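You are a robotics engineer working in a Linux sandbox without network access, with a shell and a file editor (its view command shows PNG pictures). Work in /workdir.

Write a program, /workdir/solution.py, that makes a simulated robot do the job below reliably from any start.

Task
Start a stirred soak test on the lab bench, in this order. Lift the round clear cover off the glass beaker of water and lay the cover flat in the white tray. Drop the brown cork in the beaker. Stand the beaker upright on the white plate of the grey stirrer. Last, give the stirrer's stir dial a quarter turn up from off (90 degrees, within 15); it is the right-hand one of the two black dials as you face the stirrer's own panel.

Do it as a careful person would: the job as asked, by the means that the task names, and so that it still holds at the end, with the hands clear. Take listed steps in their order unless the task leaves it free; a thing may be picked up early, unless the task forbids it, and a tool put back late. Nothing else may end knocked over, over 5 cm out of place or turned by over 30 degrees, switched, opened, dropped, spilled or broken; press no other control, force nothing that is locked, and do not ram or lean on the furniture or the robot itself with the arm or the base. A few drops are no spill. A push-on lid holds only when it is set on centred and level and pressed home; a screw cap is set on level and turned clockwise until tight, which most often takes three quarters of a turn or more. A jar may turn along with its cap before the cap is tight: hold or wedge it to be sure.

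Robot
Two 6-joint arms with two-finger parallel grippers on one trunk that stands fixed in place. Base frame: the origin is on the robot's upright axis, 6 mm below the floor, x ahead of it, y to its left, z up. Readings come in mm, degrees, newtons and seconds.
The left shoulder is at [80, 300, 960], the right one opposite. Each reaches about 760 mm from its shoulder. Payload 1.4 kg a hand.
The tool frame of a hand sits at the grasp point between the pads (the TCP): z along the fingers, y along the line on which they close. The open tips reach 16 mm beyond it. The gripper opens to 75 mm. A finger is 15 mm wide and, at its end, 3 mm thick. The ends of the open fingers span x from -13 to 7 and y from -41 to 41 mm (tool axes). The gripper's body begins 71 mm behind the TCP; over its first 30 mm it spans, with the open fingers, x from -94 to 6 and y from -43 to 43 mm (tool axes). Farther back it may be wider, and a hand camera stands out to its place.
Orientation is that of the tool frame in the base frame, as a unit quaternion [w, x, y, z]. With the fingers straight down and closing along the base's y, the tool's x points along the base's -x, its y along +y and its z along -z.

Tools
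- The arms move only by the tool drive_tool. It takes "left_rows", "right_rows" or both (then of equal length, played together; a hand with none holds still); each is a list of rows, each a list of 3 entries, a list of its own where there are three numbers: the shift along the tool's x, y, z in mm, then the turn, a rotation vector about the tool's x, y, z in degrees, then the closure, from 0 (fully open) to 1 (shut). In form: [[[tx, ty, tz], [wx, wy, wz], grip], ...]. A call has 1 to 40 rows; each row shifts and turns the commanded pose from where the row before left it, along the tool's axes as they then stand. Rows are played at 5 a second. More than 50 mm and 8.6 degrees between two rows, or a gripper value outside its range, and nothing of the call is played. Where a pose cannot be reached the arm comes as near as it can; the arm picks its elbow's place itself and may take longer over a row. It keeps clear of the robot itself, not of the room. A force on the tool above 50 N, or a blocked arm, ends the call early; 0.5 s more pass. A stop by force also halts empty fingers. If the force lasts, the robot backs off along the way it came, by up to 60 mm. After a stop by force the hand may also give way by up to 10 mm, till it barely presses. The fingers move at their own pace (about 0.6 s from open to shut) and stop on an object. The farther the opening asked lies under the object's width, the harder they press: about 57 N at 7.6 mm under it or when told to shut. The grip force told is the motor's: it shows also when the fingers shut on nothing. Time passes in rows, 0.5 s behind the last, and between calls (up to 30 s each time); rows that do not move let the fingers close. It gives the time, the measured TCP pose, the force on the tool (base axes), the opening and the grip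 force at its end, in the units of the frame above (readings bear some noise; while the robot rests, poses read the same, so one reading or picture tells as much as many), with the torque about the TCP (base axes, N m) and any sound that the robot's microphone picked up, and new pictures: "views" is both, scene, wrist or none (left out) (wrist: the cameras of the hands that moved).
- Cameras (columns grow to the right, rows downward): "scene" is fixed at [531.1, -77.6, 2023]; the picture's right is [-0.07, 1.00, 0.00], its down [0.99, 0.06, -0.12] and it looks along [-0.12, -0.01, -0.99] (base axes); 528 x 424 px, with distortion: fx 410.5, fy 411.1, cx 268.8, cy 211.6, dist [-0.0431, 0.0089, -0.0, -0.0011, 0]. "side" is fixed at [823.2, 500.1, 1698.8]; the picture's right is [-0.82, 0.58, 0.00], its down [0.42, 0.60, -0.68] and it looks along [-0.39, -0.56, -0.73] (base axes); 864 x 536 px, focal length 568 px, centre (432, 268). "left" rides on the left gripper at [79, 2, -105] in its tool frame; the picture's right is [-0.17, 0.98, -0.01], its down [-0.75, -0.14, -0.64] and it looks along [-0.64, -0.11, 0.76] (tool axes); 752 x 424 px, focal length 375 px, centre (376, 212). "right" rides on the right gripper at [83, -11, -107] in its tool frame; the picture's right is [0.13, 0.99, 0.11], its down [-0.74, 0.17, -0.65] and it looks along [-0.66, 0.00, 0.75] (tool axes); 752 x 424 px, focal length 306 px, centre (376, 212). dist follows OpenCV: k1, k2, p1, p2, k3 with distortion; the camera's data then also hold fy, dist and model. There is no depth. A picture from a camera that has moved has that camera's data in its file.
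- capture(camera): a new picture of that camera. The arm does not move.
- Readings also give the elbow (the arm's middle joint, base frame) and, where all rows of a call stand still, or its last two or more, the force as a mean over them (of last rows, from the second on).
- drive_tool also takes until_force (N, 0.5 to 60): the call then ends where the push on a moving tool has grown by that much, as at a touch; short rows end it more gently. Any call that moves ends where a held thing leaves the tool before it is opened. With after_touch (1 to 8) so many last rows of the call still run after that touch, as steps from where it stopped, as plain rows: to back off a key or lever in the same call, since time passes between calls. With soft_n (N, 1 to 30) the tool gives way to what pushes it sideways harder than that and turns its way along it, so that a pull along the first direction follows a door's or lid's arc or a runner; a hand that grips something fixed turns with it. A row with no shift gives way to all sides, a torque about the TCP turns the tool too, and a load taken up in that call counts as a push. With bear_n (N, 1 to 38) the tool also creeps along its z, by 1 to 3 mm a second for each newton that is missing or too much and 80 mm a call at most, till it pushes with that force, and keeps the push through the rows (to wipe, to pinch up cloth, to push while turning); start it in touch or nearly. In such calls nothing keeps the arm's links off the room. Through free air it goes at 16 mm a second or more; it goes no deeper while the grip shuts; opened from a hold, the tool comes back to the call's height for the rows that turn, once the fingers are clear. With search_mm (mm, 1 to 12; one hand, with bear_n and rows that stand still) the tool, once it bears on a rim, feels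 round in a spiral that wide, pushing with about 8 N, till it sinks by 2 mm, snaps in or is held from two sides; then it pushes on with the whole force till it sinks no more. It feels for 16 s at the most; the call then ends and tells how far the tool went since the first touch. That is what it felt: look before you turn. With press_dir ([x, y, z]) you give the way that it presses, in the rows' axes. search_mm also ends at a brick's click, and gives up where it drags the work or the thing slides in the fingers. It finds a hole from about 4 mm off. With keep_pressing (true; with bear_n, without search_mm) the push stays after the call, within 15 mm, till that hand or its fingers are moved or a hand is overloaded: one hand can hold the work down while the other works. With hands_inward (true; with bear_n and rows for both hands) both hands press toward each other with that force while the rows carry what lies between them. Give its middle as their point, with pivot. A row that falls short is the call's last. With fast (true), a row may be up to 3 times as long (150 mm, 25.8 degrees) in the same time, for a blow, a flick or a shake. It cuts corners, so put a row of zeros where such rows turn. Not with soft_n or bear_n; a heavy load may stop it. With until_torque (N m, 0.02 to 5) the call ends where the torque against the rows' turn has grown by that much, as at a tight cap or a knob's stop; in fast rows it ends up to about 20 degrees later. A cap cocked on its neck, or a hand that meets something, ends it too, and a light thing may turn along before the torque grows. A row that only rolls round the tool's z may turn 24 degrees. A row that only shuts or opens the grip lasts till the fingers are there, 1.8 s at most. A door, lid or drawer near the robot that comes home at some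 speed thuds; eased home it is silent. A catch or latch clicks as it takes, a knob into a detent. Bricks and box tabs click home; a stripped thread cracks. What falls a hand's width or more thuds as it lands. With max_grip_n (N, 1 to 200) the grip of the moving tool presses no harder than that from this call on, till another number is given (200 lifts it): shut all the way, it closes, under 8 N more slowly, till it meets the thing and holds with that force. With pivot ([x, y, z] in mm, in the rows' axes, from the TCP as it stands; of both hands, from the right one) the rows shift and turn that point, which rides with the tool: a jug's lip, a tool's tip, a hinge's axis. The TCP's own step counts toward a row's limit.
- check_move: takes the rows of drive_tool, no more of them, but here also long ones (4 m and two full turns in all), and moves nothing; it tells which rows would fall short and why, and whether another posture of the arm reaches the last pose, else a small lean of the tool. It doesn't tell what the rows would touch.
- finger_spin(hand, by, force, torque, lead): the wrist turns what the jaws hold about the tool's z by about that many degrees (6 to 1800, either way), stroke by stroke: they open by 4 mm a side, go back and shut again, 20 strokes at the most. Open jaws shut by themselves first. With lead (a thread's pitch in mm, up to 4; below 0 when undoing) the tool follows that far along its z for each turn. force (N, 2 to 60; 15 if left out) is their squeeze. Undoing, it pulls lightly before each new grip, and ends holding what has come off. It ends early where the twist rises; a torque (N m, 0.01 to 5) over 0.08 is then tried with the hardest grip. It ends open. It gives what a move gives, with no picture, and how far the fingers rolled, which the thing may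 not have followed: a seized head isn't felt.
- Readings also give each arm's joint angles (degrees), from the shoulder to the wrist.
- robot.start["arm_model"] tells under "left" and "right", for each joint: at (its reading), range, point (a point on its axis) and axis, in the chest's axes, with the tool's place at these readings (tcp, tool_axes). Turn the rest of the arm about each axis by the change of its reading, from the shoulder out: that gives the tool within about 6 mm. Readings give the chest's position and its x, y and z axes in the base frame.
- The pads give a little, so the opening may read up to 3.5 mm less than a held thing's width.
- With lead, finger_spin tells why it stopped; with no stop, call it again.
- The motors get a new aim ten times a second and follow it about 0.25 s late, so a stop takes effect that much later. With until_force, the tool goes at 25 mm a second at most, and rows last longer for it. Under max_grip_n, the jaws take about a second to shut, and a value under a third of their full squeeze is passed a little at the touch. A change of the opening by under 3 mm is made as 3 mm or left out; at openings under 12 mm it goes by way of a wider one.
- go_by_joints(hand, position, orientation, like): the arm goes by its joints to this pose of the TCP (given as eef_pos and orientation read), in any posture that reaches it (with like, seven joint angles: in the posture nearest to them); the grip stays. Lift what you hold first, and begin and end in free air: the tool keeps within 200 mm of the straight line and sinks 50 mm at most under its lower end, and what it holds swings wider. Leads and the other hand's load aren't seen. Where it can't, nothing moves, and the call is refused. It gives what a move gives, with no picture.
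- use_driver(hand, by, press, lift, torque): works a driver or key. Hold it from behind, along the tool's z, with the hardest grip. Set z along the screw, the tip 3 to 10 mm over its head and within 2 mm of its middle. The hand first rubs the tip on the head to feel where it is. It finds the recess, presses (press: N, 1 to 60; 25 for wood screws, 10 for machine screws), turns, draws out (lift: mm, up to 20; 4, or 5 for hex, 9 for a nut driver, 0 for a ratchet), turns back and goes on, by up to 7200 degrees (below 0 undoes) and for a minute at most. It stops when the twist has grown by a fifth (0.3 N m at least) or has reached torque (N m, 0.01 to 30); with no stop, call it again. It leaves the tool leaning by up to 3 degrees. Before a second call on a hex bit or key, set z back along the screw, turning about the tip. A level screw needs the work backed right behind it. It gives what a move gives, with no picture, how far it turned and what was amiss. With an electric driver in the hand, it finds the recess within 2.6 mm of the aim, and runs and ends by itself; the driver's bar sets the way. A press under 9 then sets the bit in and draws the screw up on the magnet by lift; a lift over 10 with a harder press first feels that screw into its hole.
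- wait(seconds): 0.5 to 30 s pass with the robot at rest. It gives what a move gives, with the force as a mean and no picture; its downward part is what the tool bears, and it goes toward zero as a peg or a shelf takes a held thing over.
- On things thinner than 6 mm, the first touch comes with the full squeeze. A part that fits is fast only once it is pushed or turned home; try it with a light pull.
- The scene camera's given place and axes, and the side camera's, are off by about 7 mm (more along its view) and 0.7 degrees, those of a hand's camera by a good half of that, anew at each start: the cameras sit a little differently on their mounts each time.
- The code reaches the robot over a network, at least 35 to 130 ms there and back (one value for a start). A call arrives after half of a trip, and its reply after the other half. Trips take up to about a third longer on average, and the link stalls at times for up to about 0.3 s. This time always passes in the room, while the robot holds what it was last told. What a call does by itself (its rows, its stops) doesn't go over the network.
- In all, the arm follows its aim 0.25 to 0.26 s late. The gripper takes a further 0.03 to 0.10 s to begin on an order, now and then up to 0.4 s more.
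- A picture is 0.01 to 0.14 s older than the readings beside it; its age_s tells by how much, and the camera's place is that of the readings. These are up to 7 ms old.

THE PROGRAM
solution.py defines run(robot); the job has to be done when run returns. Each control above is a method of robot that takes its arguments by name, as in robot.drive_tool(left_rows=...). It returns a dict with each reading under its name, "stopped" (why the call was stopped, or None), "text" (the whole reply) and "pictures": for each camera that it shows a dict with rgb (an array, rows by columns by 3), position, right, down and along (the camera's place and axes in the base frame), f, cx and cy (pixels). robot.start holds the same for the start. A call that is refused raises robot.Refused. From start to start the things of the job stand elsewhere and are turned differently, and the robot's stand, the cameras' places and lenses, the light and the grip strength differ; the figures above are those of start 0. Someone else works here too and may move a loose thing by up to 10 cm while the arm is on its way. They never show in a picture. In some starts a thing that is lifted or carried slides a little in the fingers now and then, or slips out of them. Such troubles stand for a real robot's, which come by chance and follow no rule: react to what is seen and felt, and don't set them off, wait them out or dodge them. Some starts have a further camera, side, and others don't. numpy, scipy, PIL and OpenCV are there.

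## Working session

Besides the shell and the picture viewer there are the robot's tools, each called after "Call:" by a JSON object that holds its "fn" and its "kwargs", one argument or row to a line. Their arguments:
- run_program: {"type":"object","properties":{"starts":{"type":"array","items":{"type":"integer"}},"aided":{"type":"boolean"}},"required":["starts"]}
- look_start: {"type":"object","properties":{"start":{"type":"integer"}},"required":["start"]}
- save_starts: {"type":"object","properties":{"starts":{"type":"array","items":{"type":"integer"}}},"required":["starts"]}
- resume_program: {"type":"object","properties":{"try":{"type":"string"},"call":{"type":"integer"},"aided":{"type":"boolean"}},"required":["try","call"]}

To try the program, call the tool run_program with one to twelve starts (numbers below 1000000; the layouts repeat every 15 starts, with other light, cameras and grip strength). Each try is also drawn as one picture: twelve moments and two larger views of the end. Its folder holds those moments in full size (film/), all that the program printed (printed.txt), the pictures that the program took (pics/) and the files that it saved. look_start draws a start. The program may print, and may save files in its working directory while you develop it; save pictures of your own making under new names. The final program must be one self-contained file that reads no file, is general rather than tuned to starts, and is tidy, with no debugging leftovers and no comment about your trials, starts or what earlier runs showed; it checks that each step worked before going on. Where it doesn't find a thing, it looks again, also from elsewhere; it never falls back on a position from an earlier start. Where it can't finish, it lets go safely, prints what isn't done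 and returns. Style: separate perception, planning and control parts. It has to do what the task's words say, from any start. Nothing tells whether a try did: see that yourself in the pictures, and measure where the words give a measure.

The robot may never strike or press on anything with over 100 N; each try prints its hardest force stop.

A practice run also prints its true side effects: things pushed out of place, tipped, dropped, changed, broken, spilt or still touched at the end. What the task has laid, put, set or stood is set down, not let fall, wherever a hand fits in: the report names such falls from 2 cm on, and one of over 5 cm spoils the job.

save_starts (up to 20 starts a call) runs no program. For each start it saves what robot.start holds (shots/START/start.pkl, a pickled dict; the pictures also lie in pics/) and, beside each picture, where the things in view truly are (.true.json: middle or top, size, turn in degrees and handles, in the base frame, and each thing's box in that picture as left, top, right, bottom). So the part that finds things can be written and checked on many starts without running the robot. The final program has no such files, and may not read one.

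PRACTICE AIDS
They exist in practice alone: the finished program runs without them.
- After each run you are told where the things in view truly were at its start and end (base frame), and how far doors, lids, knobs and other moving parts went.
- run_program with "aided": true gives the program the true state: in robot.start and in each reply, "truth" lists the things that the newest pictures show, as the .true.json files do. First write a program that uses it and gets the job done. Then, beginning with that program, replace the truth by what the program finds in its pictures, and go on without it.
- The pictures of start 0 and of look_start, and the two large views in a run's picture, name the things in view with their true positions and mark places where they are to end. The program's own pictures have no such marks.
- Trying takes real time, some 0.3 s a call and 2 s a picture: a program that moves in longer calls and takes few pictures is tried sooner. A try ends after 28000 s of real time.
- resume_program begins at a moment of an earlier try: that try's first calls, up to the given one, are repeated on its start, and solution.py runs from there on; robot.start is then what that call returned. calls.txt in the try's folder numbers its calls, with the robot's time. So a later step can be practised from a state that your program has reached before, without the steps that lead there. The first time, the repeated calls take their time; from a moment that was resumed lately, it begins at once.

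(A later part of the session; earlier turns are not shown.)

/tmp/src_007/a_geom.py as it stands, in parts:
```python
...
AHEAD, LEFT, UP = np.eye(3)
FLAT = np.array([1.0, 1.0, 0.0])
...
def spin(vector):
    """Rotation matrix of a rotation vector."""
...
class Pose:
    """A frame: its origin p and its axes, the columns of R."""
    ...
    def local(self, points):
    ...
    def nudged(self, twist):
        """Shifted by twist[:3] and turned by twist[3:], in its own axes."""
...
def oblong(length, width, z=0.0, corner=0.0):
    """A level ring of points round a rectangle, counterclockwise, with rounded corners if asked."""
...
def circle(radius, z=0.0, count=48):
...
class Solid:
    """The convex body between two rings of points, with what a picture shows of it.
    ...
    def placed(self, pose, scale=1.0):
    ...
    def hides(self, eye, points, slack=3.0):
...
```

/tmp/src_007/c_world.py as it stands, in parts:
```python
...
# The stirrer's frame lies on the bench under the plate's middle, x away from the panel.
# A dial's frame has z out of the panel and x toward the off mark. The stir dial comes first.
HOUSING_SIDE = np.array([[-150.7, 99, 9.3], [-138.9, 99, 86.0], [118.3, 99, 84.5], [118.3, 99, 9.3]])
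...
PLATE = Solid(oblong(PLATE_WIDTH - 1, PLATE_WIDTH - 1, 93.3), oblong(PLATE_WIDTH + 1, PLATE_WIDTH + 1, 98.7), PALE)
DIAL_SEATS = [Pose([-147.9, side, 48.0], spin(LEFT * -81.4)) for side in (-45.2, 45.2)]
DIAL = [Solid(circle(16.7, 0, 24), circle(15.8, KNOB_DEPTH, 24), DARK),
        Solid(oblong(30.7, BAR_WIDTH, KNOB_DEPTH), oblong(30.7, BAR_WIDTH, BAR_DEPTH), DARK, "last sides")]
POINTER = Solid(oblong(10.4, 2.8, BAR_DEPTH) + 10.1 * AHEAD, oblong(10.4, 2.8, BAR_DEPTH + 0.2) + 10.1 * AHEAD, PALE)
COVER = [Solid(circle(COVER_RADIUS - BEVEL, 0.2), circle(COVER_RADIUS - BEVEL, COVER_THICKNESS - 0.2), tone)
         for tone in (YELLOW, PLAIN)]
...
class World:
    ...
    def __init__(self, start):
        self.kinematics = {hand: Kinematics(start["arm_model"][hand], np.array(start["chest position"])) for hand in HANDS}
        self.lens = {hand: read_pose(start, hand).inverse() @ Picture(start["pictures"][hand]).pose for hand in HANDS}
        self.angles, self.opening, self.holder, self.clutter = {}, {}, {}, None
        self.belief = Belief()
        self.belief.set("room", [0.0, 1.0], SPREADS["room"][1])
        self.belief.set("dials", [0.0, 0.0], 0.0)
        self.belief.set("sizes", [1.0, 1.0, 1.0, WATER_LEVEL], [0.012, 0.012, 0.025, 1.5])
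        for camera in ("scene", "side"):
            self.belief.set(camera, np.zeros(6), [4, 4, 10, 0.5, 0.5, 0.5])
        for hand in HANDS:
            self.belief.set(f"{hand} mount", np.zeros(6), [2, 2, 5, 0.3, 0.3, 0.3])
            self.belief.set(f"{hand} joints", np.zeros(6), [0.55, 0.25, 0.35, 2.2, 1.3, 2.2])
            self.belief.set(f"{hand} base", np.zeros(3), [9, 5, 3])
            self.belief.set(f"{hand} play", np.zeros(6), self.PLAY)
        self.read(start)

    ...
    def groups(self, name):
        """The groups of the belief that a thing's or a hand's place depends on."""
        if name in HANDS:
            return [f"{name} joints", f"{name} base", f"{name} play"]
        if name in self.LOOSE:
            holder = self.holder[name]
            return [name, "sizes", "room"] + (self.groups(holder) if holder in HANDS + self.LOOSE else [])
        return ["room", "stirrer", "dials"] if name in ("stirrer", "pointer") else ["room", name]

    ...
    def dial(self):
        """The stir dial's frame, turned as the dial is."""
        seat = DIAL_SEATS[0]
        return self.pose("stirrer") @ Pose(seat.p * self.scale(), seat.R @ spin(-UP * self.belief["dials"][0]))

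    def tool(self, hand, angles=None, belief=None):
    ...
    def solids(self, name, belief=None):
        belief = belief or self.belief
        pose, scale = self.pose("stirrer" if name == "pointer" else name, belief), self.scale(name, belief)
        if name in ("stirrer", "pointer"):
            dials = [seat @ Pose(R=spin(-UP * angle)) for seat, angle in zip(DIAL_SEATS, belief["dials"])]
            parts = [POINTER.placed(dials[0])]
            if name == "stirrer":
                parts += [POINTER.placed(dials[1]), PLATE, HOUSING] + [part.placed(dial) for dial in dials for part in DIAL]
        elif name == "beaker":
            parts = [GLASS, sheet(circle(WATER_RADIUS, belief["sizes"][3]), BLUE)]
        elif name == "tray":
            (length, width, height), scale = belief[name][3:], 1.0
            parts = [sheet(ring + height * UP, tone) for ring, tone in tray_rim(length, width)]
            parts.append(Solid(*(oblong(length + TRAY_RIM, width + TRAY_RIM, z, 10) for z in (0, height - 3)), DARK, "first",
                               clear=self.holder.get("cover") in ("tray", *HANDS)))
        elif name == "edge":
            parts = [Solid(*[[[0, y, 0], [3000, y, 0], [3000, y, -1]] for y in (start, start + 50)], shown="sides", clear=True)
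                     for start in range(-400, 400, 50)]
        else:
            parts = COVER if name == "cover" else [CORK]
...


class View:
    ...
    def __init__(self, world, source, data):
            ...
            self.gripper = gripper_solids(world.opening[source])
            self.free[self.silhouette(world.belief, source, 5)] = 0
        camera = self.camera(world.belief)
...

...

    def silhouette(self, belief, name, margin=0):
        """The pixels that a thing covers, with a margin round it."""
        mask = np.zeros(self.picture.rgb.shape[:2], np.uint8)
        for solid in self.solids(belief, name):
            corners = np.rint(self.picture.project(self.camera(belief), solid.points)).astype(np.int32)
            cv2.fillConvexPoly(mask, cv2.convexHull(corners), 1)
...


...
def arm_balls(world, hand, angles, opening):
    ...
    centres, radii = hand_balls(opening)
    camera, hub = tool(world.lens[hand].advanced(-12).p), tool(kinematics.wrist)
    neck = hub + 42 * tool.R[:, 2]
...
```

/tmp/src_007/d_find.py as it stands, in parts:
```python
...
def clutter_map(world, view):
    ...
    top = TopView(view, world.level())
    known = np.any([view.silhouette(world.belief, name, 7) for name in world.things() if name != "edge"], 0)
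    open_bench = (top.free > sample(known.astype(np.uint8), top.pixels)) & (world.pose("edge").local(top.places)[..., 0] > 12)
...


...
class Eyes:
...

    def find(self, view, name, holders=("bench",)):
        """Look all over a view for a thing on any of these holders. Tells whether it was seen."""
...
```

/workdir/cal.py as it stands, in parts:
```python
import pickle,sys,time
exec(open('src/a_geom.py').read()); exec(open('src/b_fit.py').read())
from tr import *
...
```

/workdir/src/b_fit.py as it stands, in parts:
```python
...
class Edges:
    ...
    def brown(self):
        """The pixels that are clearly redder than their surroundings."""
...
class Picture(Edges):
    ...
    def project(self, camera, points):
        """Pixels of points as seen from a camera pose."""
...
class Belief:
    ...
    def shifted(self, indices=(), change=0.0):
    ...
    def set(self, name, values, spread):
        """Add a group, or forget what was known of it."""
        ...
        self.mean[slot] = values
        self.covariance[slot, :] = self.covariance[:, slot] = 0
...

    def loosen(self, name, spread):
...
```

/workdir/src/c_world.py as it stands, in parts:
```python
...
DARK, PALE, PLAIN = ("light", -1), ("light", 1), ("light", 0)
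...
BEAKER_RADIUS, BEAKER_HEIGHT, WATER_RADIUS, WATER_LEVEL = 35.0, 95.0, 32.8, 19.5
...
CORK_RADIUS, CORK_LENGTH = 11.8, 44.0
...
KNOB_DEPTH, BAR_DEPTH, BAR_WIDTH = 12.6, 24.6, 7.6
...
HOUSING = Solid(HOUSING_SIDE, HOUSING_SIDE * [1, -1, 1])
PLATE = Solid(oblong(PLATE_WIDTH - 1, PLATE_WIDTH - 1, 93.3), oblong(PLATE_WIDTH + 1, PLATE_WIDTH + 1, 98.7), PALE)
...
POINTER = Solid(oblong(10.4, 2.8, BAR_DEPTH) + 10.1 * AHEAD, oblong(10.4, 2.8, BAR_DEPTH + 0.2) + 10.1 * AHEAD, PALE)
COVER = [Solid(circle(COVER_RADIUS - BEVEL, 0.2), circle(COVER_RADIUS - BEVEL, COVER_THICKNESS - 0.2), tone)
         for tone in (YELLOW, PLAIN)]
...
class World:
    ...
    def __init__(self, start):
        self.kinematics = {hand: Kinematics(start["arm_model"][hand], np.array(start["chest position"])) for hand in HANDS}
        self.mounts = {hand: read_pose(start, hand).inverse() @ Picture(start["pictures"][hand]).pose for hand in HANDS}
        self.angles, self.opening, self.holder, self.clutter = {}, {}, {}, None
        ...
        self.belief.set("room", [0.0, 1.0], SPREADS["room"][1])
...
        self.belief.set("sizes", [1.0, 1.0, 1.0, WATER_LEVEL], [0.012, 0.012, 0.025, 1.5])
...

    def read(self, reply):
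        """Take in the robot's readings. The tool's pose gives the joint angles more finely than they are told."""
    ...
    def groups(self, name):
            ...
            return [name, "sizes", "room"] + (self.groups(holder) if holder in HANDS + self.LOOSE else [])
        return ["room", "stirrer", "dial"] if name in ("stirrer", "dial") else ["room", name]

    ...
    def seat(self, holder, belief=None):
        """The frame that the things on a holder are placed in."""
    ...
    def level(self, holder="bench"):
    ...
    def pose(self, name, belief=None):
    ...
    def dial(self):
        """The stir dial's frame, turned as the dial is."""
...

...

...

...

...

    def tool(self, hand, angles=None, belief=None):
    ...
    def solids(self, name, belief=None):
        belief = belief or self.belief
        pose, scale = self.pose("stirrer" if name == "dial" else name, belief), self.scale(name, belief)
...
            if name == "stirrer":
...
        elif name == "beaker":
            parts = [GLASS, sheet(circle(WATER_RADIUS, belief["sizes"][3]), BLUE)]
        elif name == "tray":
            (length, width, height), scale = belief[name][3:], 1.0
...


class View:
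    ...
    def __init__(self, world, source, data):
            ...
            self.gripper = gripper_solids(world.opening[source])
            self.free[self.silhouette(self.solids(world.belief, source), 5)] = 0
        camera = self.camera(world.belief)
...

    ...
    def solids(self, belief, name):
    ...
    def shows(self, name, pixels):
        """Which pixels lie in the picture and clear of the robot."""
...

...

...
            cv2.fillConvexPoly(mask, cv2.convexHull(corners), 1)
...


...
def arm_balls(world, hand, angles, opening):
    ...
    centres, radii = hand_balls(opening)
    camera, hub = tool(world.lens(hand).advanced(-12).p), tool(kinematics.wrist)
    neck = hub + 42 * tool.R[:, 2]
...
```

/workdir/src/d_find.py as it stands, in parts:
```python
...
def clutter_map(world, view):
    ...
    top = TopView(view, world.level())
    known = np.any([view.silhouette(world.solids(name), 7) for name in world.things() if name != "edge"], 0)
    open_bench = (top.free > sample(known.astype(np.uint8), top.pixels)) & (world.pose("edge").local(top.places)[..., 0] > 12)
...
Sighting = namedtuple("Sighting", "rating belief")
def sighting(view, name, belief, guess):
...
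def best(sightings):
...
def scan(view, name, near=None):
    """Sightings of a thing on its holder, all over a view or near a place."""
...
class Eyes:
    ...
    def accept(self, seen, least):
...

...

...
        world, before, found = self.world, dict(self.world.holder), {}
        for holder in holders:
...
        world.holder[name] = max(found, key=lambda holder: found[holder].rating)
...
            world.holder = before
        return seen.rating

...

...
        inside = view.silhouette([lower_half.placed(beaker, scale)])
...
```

```bash
cd /workdir && cp -r src /tmp/src_007 && python3 - <<'E'
import re
def sub(f,a,b,n=1):
    s=open(f).read(); assert s.count(a)>=1,(f,a); open(f,'w').write(s.replace(a,b) if n==0 else s.replace(a,b,n))
# ---- world
f='src/c_world.py'
sub(f,'if name in ("stirrer", "pointer") else ["room", name]','if name in ("stirrer", "dial") else ["room", name]')
sub(f,'self.pose("stirrer" if name == "pointer" else name, belief)','self.pose("stirrer" if name == "dial" else name, belief)')
sub(f,'''        if name in ("stirrer", "pointer"):
            dials = [seat @ Pose(R=spin(-UP * angle)) for seat, angle in zip(DIAL_SEATS, belief["dials"])]
            parts = [POINTER.placed(dials[0])]
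            if name == "stirrer":
                parts += [POINTER.placed(dials[1]), PLATE, HOUSING] + [part.placed(dial) for dial in dials for part in DIAL]
''','''        if name in ("stirrer", "dial"):
            parts = [part.placed(DIAL_SEATS[0] @ Pose(R=spin(-UP * belief["dial"]))) for part in DIAL]
            if name == "stirrer":
                parts = [HOUSING, PLATE, *parts] + [part.placed(DIAL_SEATS[1]) for part in DIAL]
            else:
                del parts[0]
''')
sub(f,'''DIAL = [Solid(circle(16.7, 0, 24), circle(15.8, KNOB_DEPTH, 24), DARK),
        Solid(oblong(30.7, BAR_WIDTH, KNOB_DEPTH), oblong(30.7, BAR_WIDTH, BAR_DEPTH), DARK, "last sides")]
POINTER = Solid(oblong(10.4, 2.8, BAR_DEPTH) + 10.1 * AHEAD, oblong(10.4, 2.8, BAR_DEPTH + 0.2) + 10.1 * AHEAD, PALE)
''','''KNOB = Solid(circle(16.7, 0, 24), circle(15.8, KNOB_DEPTH, 24), DARK)
BAR = Solid(oblong(30.7, BAR_WIDTH, KNOB_DEPTH), oblong(30.7, BAR_WIDTH, BAR_DEPTH), DARK, "last sides")
POINTER = Solid(oblong(10.4, 2.8, BAR_DEPTH) + 10.1 * AHEAD, oblong(10.4, 2.8, BAR_DEPTH + 0.2) + 10.1 * AHEAD, PALE)
''')
sub(f,'''            parts = [part.placed(DIAL_SEATS[0] @ Pose(R=spin(-UP * belief["dial"]))) for part in DIAL]
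            if name == "stirrer":
                parts = [HOUSING, PLATE, *parts] + [part.placed(DIAL_SEATS[1]) for part in DIAL]
            else:
                del parts[0]
''','''            parts = [part.placed(STIR_SEAT @ Pose(R=spin(-UP * belief["dial"]))) for part in (BAR, POINTER)]
            if name == "stirrer":
                parts = [HOUSING, PLATE, *(part.placed(HEAT_SEAT) for part in (KNOB, BAR, POINTER)), KNOB.placed(STIR_SEAT), *parts]
''')
sub(f,'DIAL_SEATS = [Pose([-147.9, side, 48.0], spin(LEFT * -81.4)) for side in (-45.2, 45.2)]','STIR_SEAT, HEAT_SEAT = (Pose([-147.9, side, 48.0], spin(LEFT * -81.4)) for side in (-45.2, 45.2))')
sub(f,' The stir dial comes first.','')
sub(f,'''        seat = DIAL_SEATS[0]
        return self.pose("stirrer") @ Pose(seat.p * self.scale(), seat.R @ spin(-UP * self.belief["dials"][0]))
''','''        return self.pose("stirrer") @ Pose(STIR_SEAT.p * self.scale(), STIR_SEAT.R @ spin(-UP * self.belief["dial"]))

    def middle(self, holder):
        """The middle of the plate or of the tray's floor."""
        return self.pose("stirrer" if holder == "plate" else holder).p * FLAT + self.level(holder) * UP

    def load(self, hand):
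        """The thing that a hand holds, if any."""
        return next((name for name, holder in self.holder.items() if holder == hand), None)

    def hold(self, hand):
        """The pose of a hand's load in the tool frame."""
        return Pose().nudged(self.belief[self.load(hand)]) if self.load(hand) else Pose()

    def lens(self, hand):
        """The pose of a hand's camera in the tool frame."""
        return self.mounts[hand].nudged(self.belief[f"{hand} mount"])
''')
sub(f,'self.belief.set("dials", [0.0, 0.0], 0.0)','self.belief.set("dial", [0.0], 0.0)')
sub(f,'"dials"','"dial"',0)
sub(f,'self.lens = {hand','self.mounts = {hand')
sub(f,'world.lens[hand]','world.lens(hand)',0)
sub(f,'''    def silhouette(self, belief, name, margin=0):''','''    def sees(self, belief, name):
        """Whether most of a thing lies in the picture, clear of the robot and the stirrer."""
        camera, points = self.camera(belief), self.solids(belief, name)[0].points
        seen = self.shows(name, self.picture.project(camera, points)) & (camera.local(points)[:, 2] > 10)
        if name != "stirrer":
            seen &= ~self.solids(belief, "stirrer")[0].hides(camera.p, points)
        return seen.mean() > 0.6

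    def silhouette(self, belief, name, margin=0):''')
sub('src/b_fit.py','''        self.covariance[slot, :] = self.covariance[:, slot] = 0
        self.loosen(name, spread)''','''        self.covariance[slot, :] = self.covariance[:, slot] = 0
        return self.loosen(name, spread)''')
# ---- find
f='src/d_find.py'
s=open(f).read(); i=s.index('    def find(self, view, name')
s=s[:i]+'''    def borne_out(self, views, name, origin, seen):
        """A sighting from one view, fitted to and rated by all other views that should show it."""
        belief, ratings = seen.belief, [seen.rating]
        for view in views:
            if view is not origin and view.sees(belief, name):
                again = sighting(view, name, belief, belief)
                ratings.append(again.rating)
                if again.rating > self.FAINT:
                    belief = again.belief
        return Sighting(sum(ratings) / (len(ratings) + 0.25), belief)

    def find(self, views, name, holders=("bench",)):
        """Look all over some views for a thing on any of these holders. Returns the rating of its best sighting."""
        world, before, found = self.world, dict(self.world.holder), {}
        for holder in holders:
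            world.holder[name], leads = holder, {}
            for view, seen in sorted(((view, seen) for view in views for seen in scan(view, name)), key=lambda lead: -lead[1].rating):
                leads.setdefault((view, *np.rint(world.pose(name, seen.belief).p[:2] / 15)), (view, seen))
            found[holder] = best(self.borne_out(views, name, *lead) for lead in list(leads.values())[:8])
        world.holder[name] = max(found, key=lambda holder: found[holder].rating)
        seen = found[world.holder[name]]
        if not self.accept(seen, self.FAINT):
            world.holder = before
        return seen.rating

    def read_dial(self, view):
        """Fit the stir dial's bar and pointer at any angle. Tells whether they were seen."""
        guesses = [self.world.belief.shifted().set("dial", [angle], 10.0) for angle in range(0, 181, 20)]
        return self.accept(best(sighting(view, "dial", guess, guess) for guess in guesses), self.FAINT)

    def sees_cork_afloat(self, view):
        """Whether the beaker's lower half shows a patch of brown about as large as the cork."""
        world, camera = self.world, view.camera(self.world.belief)
        lower_half = Solid(circle(WATER_RADIUS), circle(WATER_RADIUS, BEAKER_HEIGHT / 2))
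        beaker, scale = world.pose("beaker"), world.scale("beaker")
        inside = view.silhouette(world.belief, [lower_half.placed(beaker, scale)])
        area = np.sum(view.picture.brown() & inside) * (camera.local(beaker.p)[2] / view.picture.focal[0]) ** 2
        return area > 0.2 * 2 * CORK_RADIUS * CORK_LENGTH * scale ** 2
'''
s=s.replace('view.silhouette(world.belief, name, 7)','view.silhouette(world.solids(name), 7)').replace('view.silhouette(world.belief, [lower','view.silhouette([lower')
open(f,'w').write(s)
f='src/c_world.py'
sub(f,'''    def silhouette(self, belief, name, margin=0):
        """The pixels that a thing covers, with a margin round it."""
        mask = np.zeros(self.picture.rgb.shape[:2], np.uint8)
        for solid in self.solids(belief, name):
            corners = np.rint(self.picture.project(self.camera(belief), solid.points)).astype(np.int32)''','''    def silhouette(self, solids, margin=0):
        """The pixels that some solids cover, with a margin round them."""
        mask, camera = np.zeros(self.picture.rgb.shape[:2], np.uint8), self.camera(self.world.belief)
        for solid in solids:
            corners = np.rint(self.picture.project(camera, solid.points)).astype(np.int32)''')
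sub(f,'self.silhouette(world.belief, source, 5)','self.silhouette(self.solids(world.belief, source), 5)')
E
sed -n '/STEP move_beaker/,$p' runs/007_start12/out.txt | grep -v anchors | cut -c1-200 | sed 's/lid \[.*cork/cork/'; ls runs/007_start12/*.jpg | wc -l
```

```text
STEP move_beaker call 47 real 146
  PLAN carry the beaker left c13 y30 p22 r0 1.2s
    l GRIP 75.0 -> 74.9 0.0 shift [ 0.2  0.6 -0.5] F [-0.4, 0.8, -0.5]
    l n7 at [602.6  71.3 952.5] miss [-0.4  0.2  0.6] F [ 1.2 -1.1  0.7] [ 32.  36.  86.  -4. 129.  17.]
  PIC 14 left call 50 t 105 cork [668.0, 85.0, 852.0] 90 beaker [671.0, 85.0, 872.0] 0 dial [548.0, 190.0, 874.0] 0.0
     seen beaker True 0.77 bench [669.3  82.6 823.1] tilt 0.0 moved [-0. -0.  0.] in tool [ 94.8  -0.6 111.8] dia 67.2
    l n6 at [630.1  77.7 910.8] miss [-0.8  2.1  0.9] F [-4.9  2.3  0.8] [ 30.  44.  83. -10. 127.  15.]
  PIC 15 left call 52 t 108 cork [668.0, 85.0, 852.0] 90 beaker [671.0, 85.0, 872.0] 0 dial [548.0, 190.0, 874.0] 0.0
     seen beaker True 0.56 0.63 0.63 bench [668.7  83.  824.1] tilt 0.0 moved [-0.1  0.3  0.2] in tool [66.9  0.1 68.6] dia 67.0
    l n4 at [643.3  77.3 906.8] miss [-0.7 -1.4  1.4] F [-5.3  2.3  1. ] [ 29.  46.  80. -10. 126.  15.]
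    l n1 at [644.1  79.3 907.2] miss [1.4 1.  1. ] F [-4.5  2.2  1.6]
    l n1 at [643.2  77.9 905.5] miss [-0.2 -0.5 -0.3] F [-2.6  1.4  0.2]
  PIC 16 left call 56 t 112 cork [668.0, 85.0, 852.0] 90 beaker [671.0, 85.0, 872.0] 0 dial [548.0, 190.0, 874.0] 0.0
     seen beaker True 0.59 0.61 0.61 bench [668.5  83.2 824.4] tilt 0.0 moved [-0.1  0.2  0. ] in tool [65.   0.5 54.9] dia 66.9
    l n3 at [659.3  80.6 903.3] miss [ 3.5 -0.3  2.8] F [-5.1  2.4  1. ]
    l n2 at [662.9  82.1 897.6] miss [-0.3 -0.   0.1] F [-6.3  2.1  0.5]
    l n1 at [667.9  82.3 896.9] miss [ 1.1 -0.6  0.9] F [-9.1  5.2  0.7]
  PIC 17 left call 60 t 117 cork [668.0, 85.0, 852.0] 90 beaker [671.0, 85.0, 872.0] 0 dial [548.0, 190.0, 874.0] 0.0
     seen beaker True 0.57 0.58 0.58 bench [668.3  83.3 824.5] tilt 0.0 moved [-0.1  0.   0. ] in tool [66.9  1.3 27.9] dia 66.9
    l GRIP 0.0 -> 65.1 50.3 shift [0.2 0.1 0.3] F [-4.5, 1.5, 0.7]
    l n3 at [662.5  82.2 900.5] miss [ -4.3  -0.7 -20.5] F [ 1.2 -0.2 -4.3]
  PIC 18 left call 63 t 121 cork [658.0, 88.0, 853.0] 90 beaker [665.0, 87.0, 873.0] 3 dial [548.0, 190.0, 874.0] 0.0
     seen beaker True 0.73 left [660.9  84.  828.1] tilt 3.0 moved [ 1.2 -1.5  1.4] in tool [65.6 -0.4 28.1] dia 66.9
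  PLAN set the beaker down left c8 y-15 p21 r0 0.0s
    l n18 at [ 671.4  278.3 1003. ] miss [ -4.    3.8 -13.2] F [-5.  -0.9 -0.6] [-2. 33. 80.  1. 72. -9.]
  PIC 19 left call 65 t 126 cork [673.0, 282.0, 958.0] 90 beaker [674.0, 276.0, 978.0] 1 dial [548.0, 190.0, 874.0] 0.0
     seen stirrer True 0.93 bench [677.4 273.1 824.4] tilt 0.0 moved [ 0.  0. -0.] in tool [160.8  -1.   77. ] dials [-0.  0.]
  PIC 20 left call 66 t 126 cork [673.0, 282.0, 958.0] 90 beaker [674.0, 276.0, 978.0] 1 dial [548.0, 190.0, 874.0] 0.0
     seen beaker True 0.62 0.79 0.80 left [670.6 276.8 931.6] tilt 2.8 moved [-0.3 -0.1  0.5] in tool [65.3 -0.6 27.8] dia 66.9
    l n4 at [676.2 270.7 991.2] miss [ 1.1 -3.3  2.7] F [-2.   0.3  0. ] [-1. 34. 83. -5. 72. -9.]
    l GRIP 75.0 -> 74.9 0.0 shift [4.2 0.  6.2] F [1.5, 0.6, 1.5]
    l n15 at [ 617.4  291.6 1024. ] miss [ 4.4 -2.   8. ] F [4.5 0.5 0.4] [ -5.  19.  98.  -7.  69. -10.]
  PIC 21 left call 70 t 135 cork [680.0, 277.0, 947.0] 90 beaker [680.0, 272.0, 966.0] 0 dial [548.0, 190.0, 874.0] 0.0
     seen beaker True 0.78 plate [683.3 270.9 918.9] tilt 0.0 moved [-1.9  1.  -0. ] in tool [77.7  0.5 95.4] dia 66.9
STEP turn_dial call 70 real 225
  PLAN turn the stir dial left c13 y31 p9 r-0 0.1s
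    l GRIP 26.0 -> 26.2 0.1 shift [-1.1  0.   0.4] F [1.9, 0.0, -0.3]
    l n19 at [472.8 163.  906.7] miss [-1.2 -2.   3.6] F [ 0.  -0.5  1.9] [ 35.  20. 142. -61. 141.   9.]
  PIC 22 left call 73 t 142 cork [680.0, 277.0, 947.0] 90 beaker [680.0, 272.0, 966.0] 0 dial [548.0, 190.0, 874.0] 0.0
     seen stirrer True 0.80 bench [681.7 271.1 823.6] tilt 0.0 moved [-0.  -0.   0.1] in tool [ 52.4  44.7 240.1] dials [-0. -0.]
    l n5 at [508.6 175.9 877.6] miss [1.2 0.9 0.8] F [-2.5  1.3  3.7] [ 30.  30. 137. -66. 136.   7.]
  PIC 23 left call 75 t 144 cork [680.0, 277.0, 947.0] 90 beaker [680.0, 272.0, 966.0] 0 dial [548.0, 190.0, 874.0] 0.0
     seen stirrer True 0.65 0.65 0.65 bench [681.7 271.1 823.7] tilt 0.0 moved [ 0. -0.  0.] in tool [ 25.1  43.6 199. ] dials [-0. -0.]
    l n3 at [518.9 178.7 874.9] miss [-1.   0.1 -0.4] F [-2.7  1.1  2. ]
    l n2 at [527.9 180.9 875. ] miss [0.4 0.  0.9] F [-4.7  0.4  1.4]
    l n1 at [531.4 182.9 874.6] miss [0.1 0.9 1. ] F [-3.2  0.9  2.6]
    l GRIP 0.0 -> 8.4 50.8 shift [ 0.5 -0.5 -0. ] F [-2.8, -0.8, 1.7]
  PIC 24 left call 80 t 151 cork [680.0, 277.0, 947.0] 90 beaker [680.0, 272.0, 966.0] 0 dial [548.0, 190.0, 874.0] 0.6
   TEXT None ["left joints allow a turn about the tool's z of: [30.0, -200.0]", 'heard: click']
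    l n24 at [530.7 182.9 873.3] miss [-0.7  0.2 -1.4] F [-4.9  2.7  2.4] [ 33.  44. 125. -66. 138. -82.]
  PIC 25 left call 82 t 157 cork [680.0, 277.0, 947.0] 90 beaker [680.0, 272.0, 966.0] 0 dial [548.0, 190.0, 874.0] 90.5
    l GRIP 26.0 -> 26.2 0.1 shift [-0.  -0.6 -0.5] F [0.7, 0.4, -0.4]
    l n6 at [475.7 165.  879.9] miss [ 1.4 -0.4 -2.4] F [ 1.5 -1.3 -2.9] [ 40.  40. 134. -69. 146. -79.]
  PIC 26 left call 85 t 161 cork [680.0, 277.0, 947.0] 90 beaker [680.0, 272.0, 966.0] 0 dial [548.0, 190.0, 874.0] 90.3
     seen stirrer True 0.61 0.62 0.62 bench [681.7 271.3 823.7] tilt 0.0 moved [-0.  0. -0.] in tool [ 41.2 -21.8 232.6] dials [88.8  0. ]
    l n30 at [ 262.8  301.1 1139.9] miss [-2.1  1.6  2. ] F [ 0.6 -1.  -1. ] [ -1. -26.  88.  82.  89.  -1.]
END calls 86 real 291 clock 169.8
26
```

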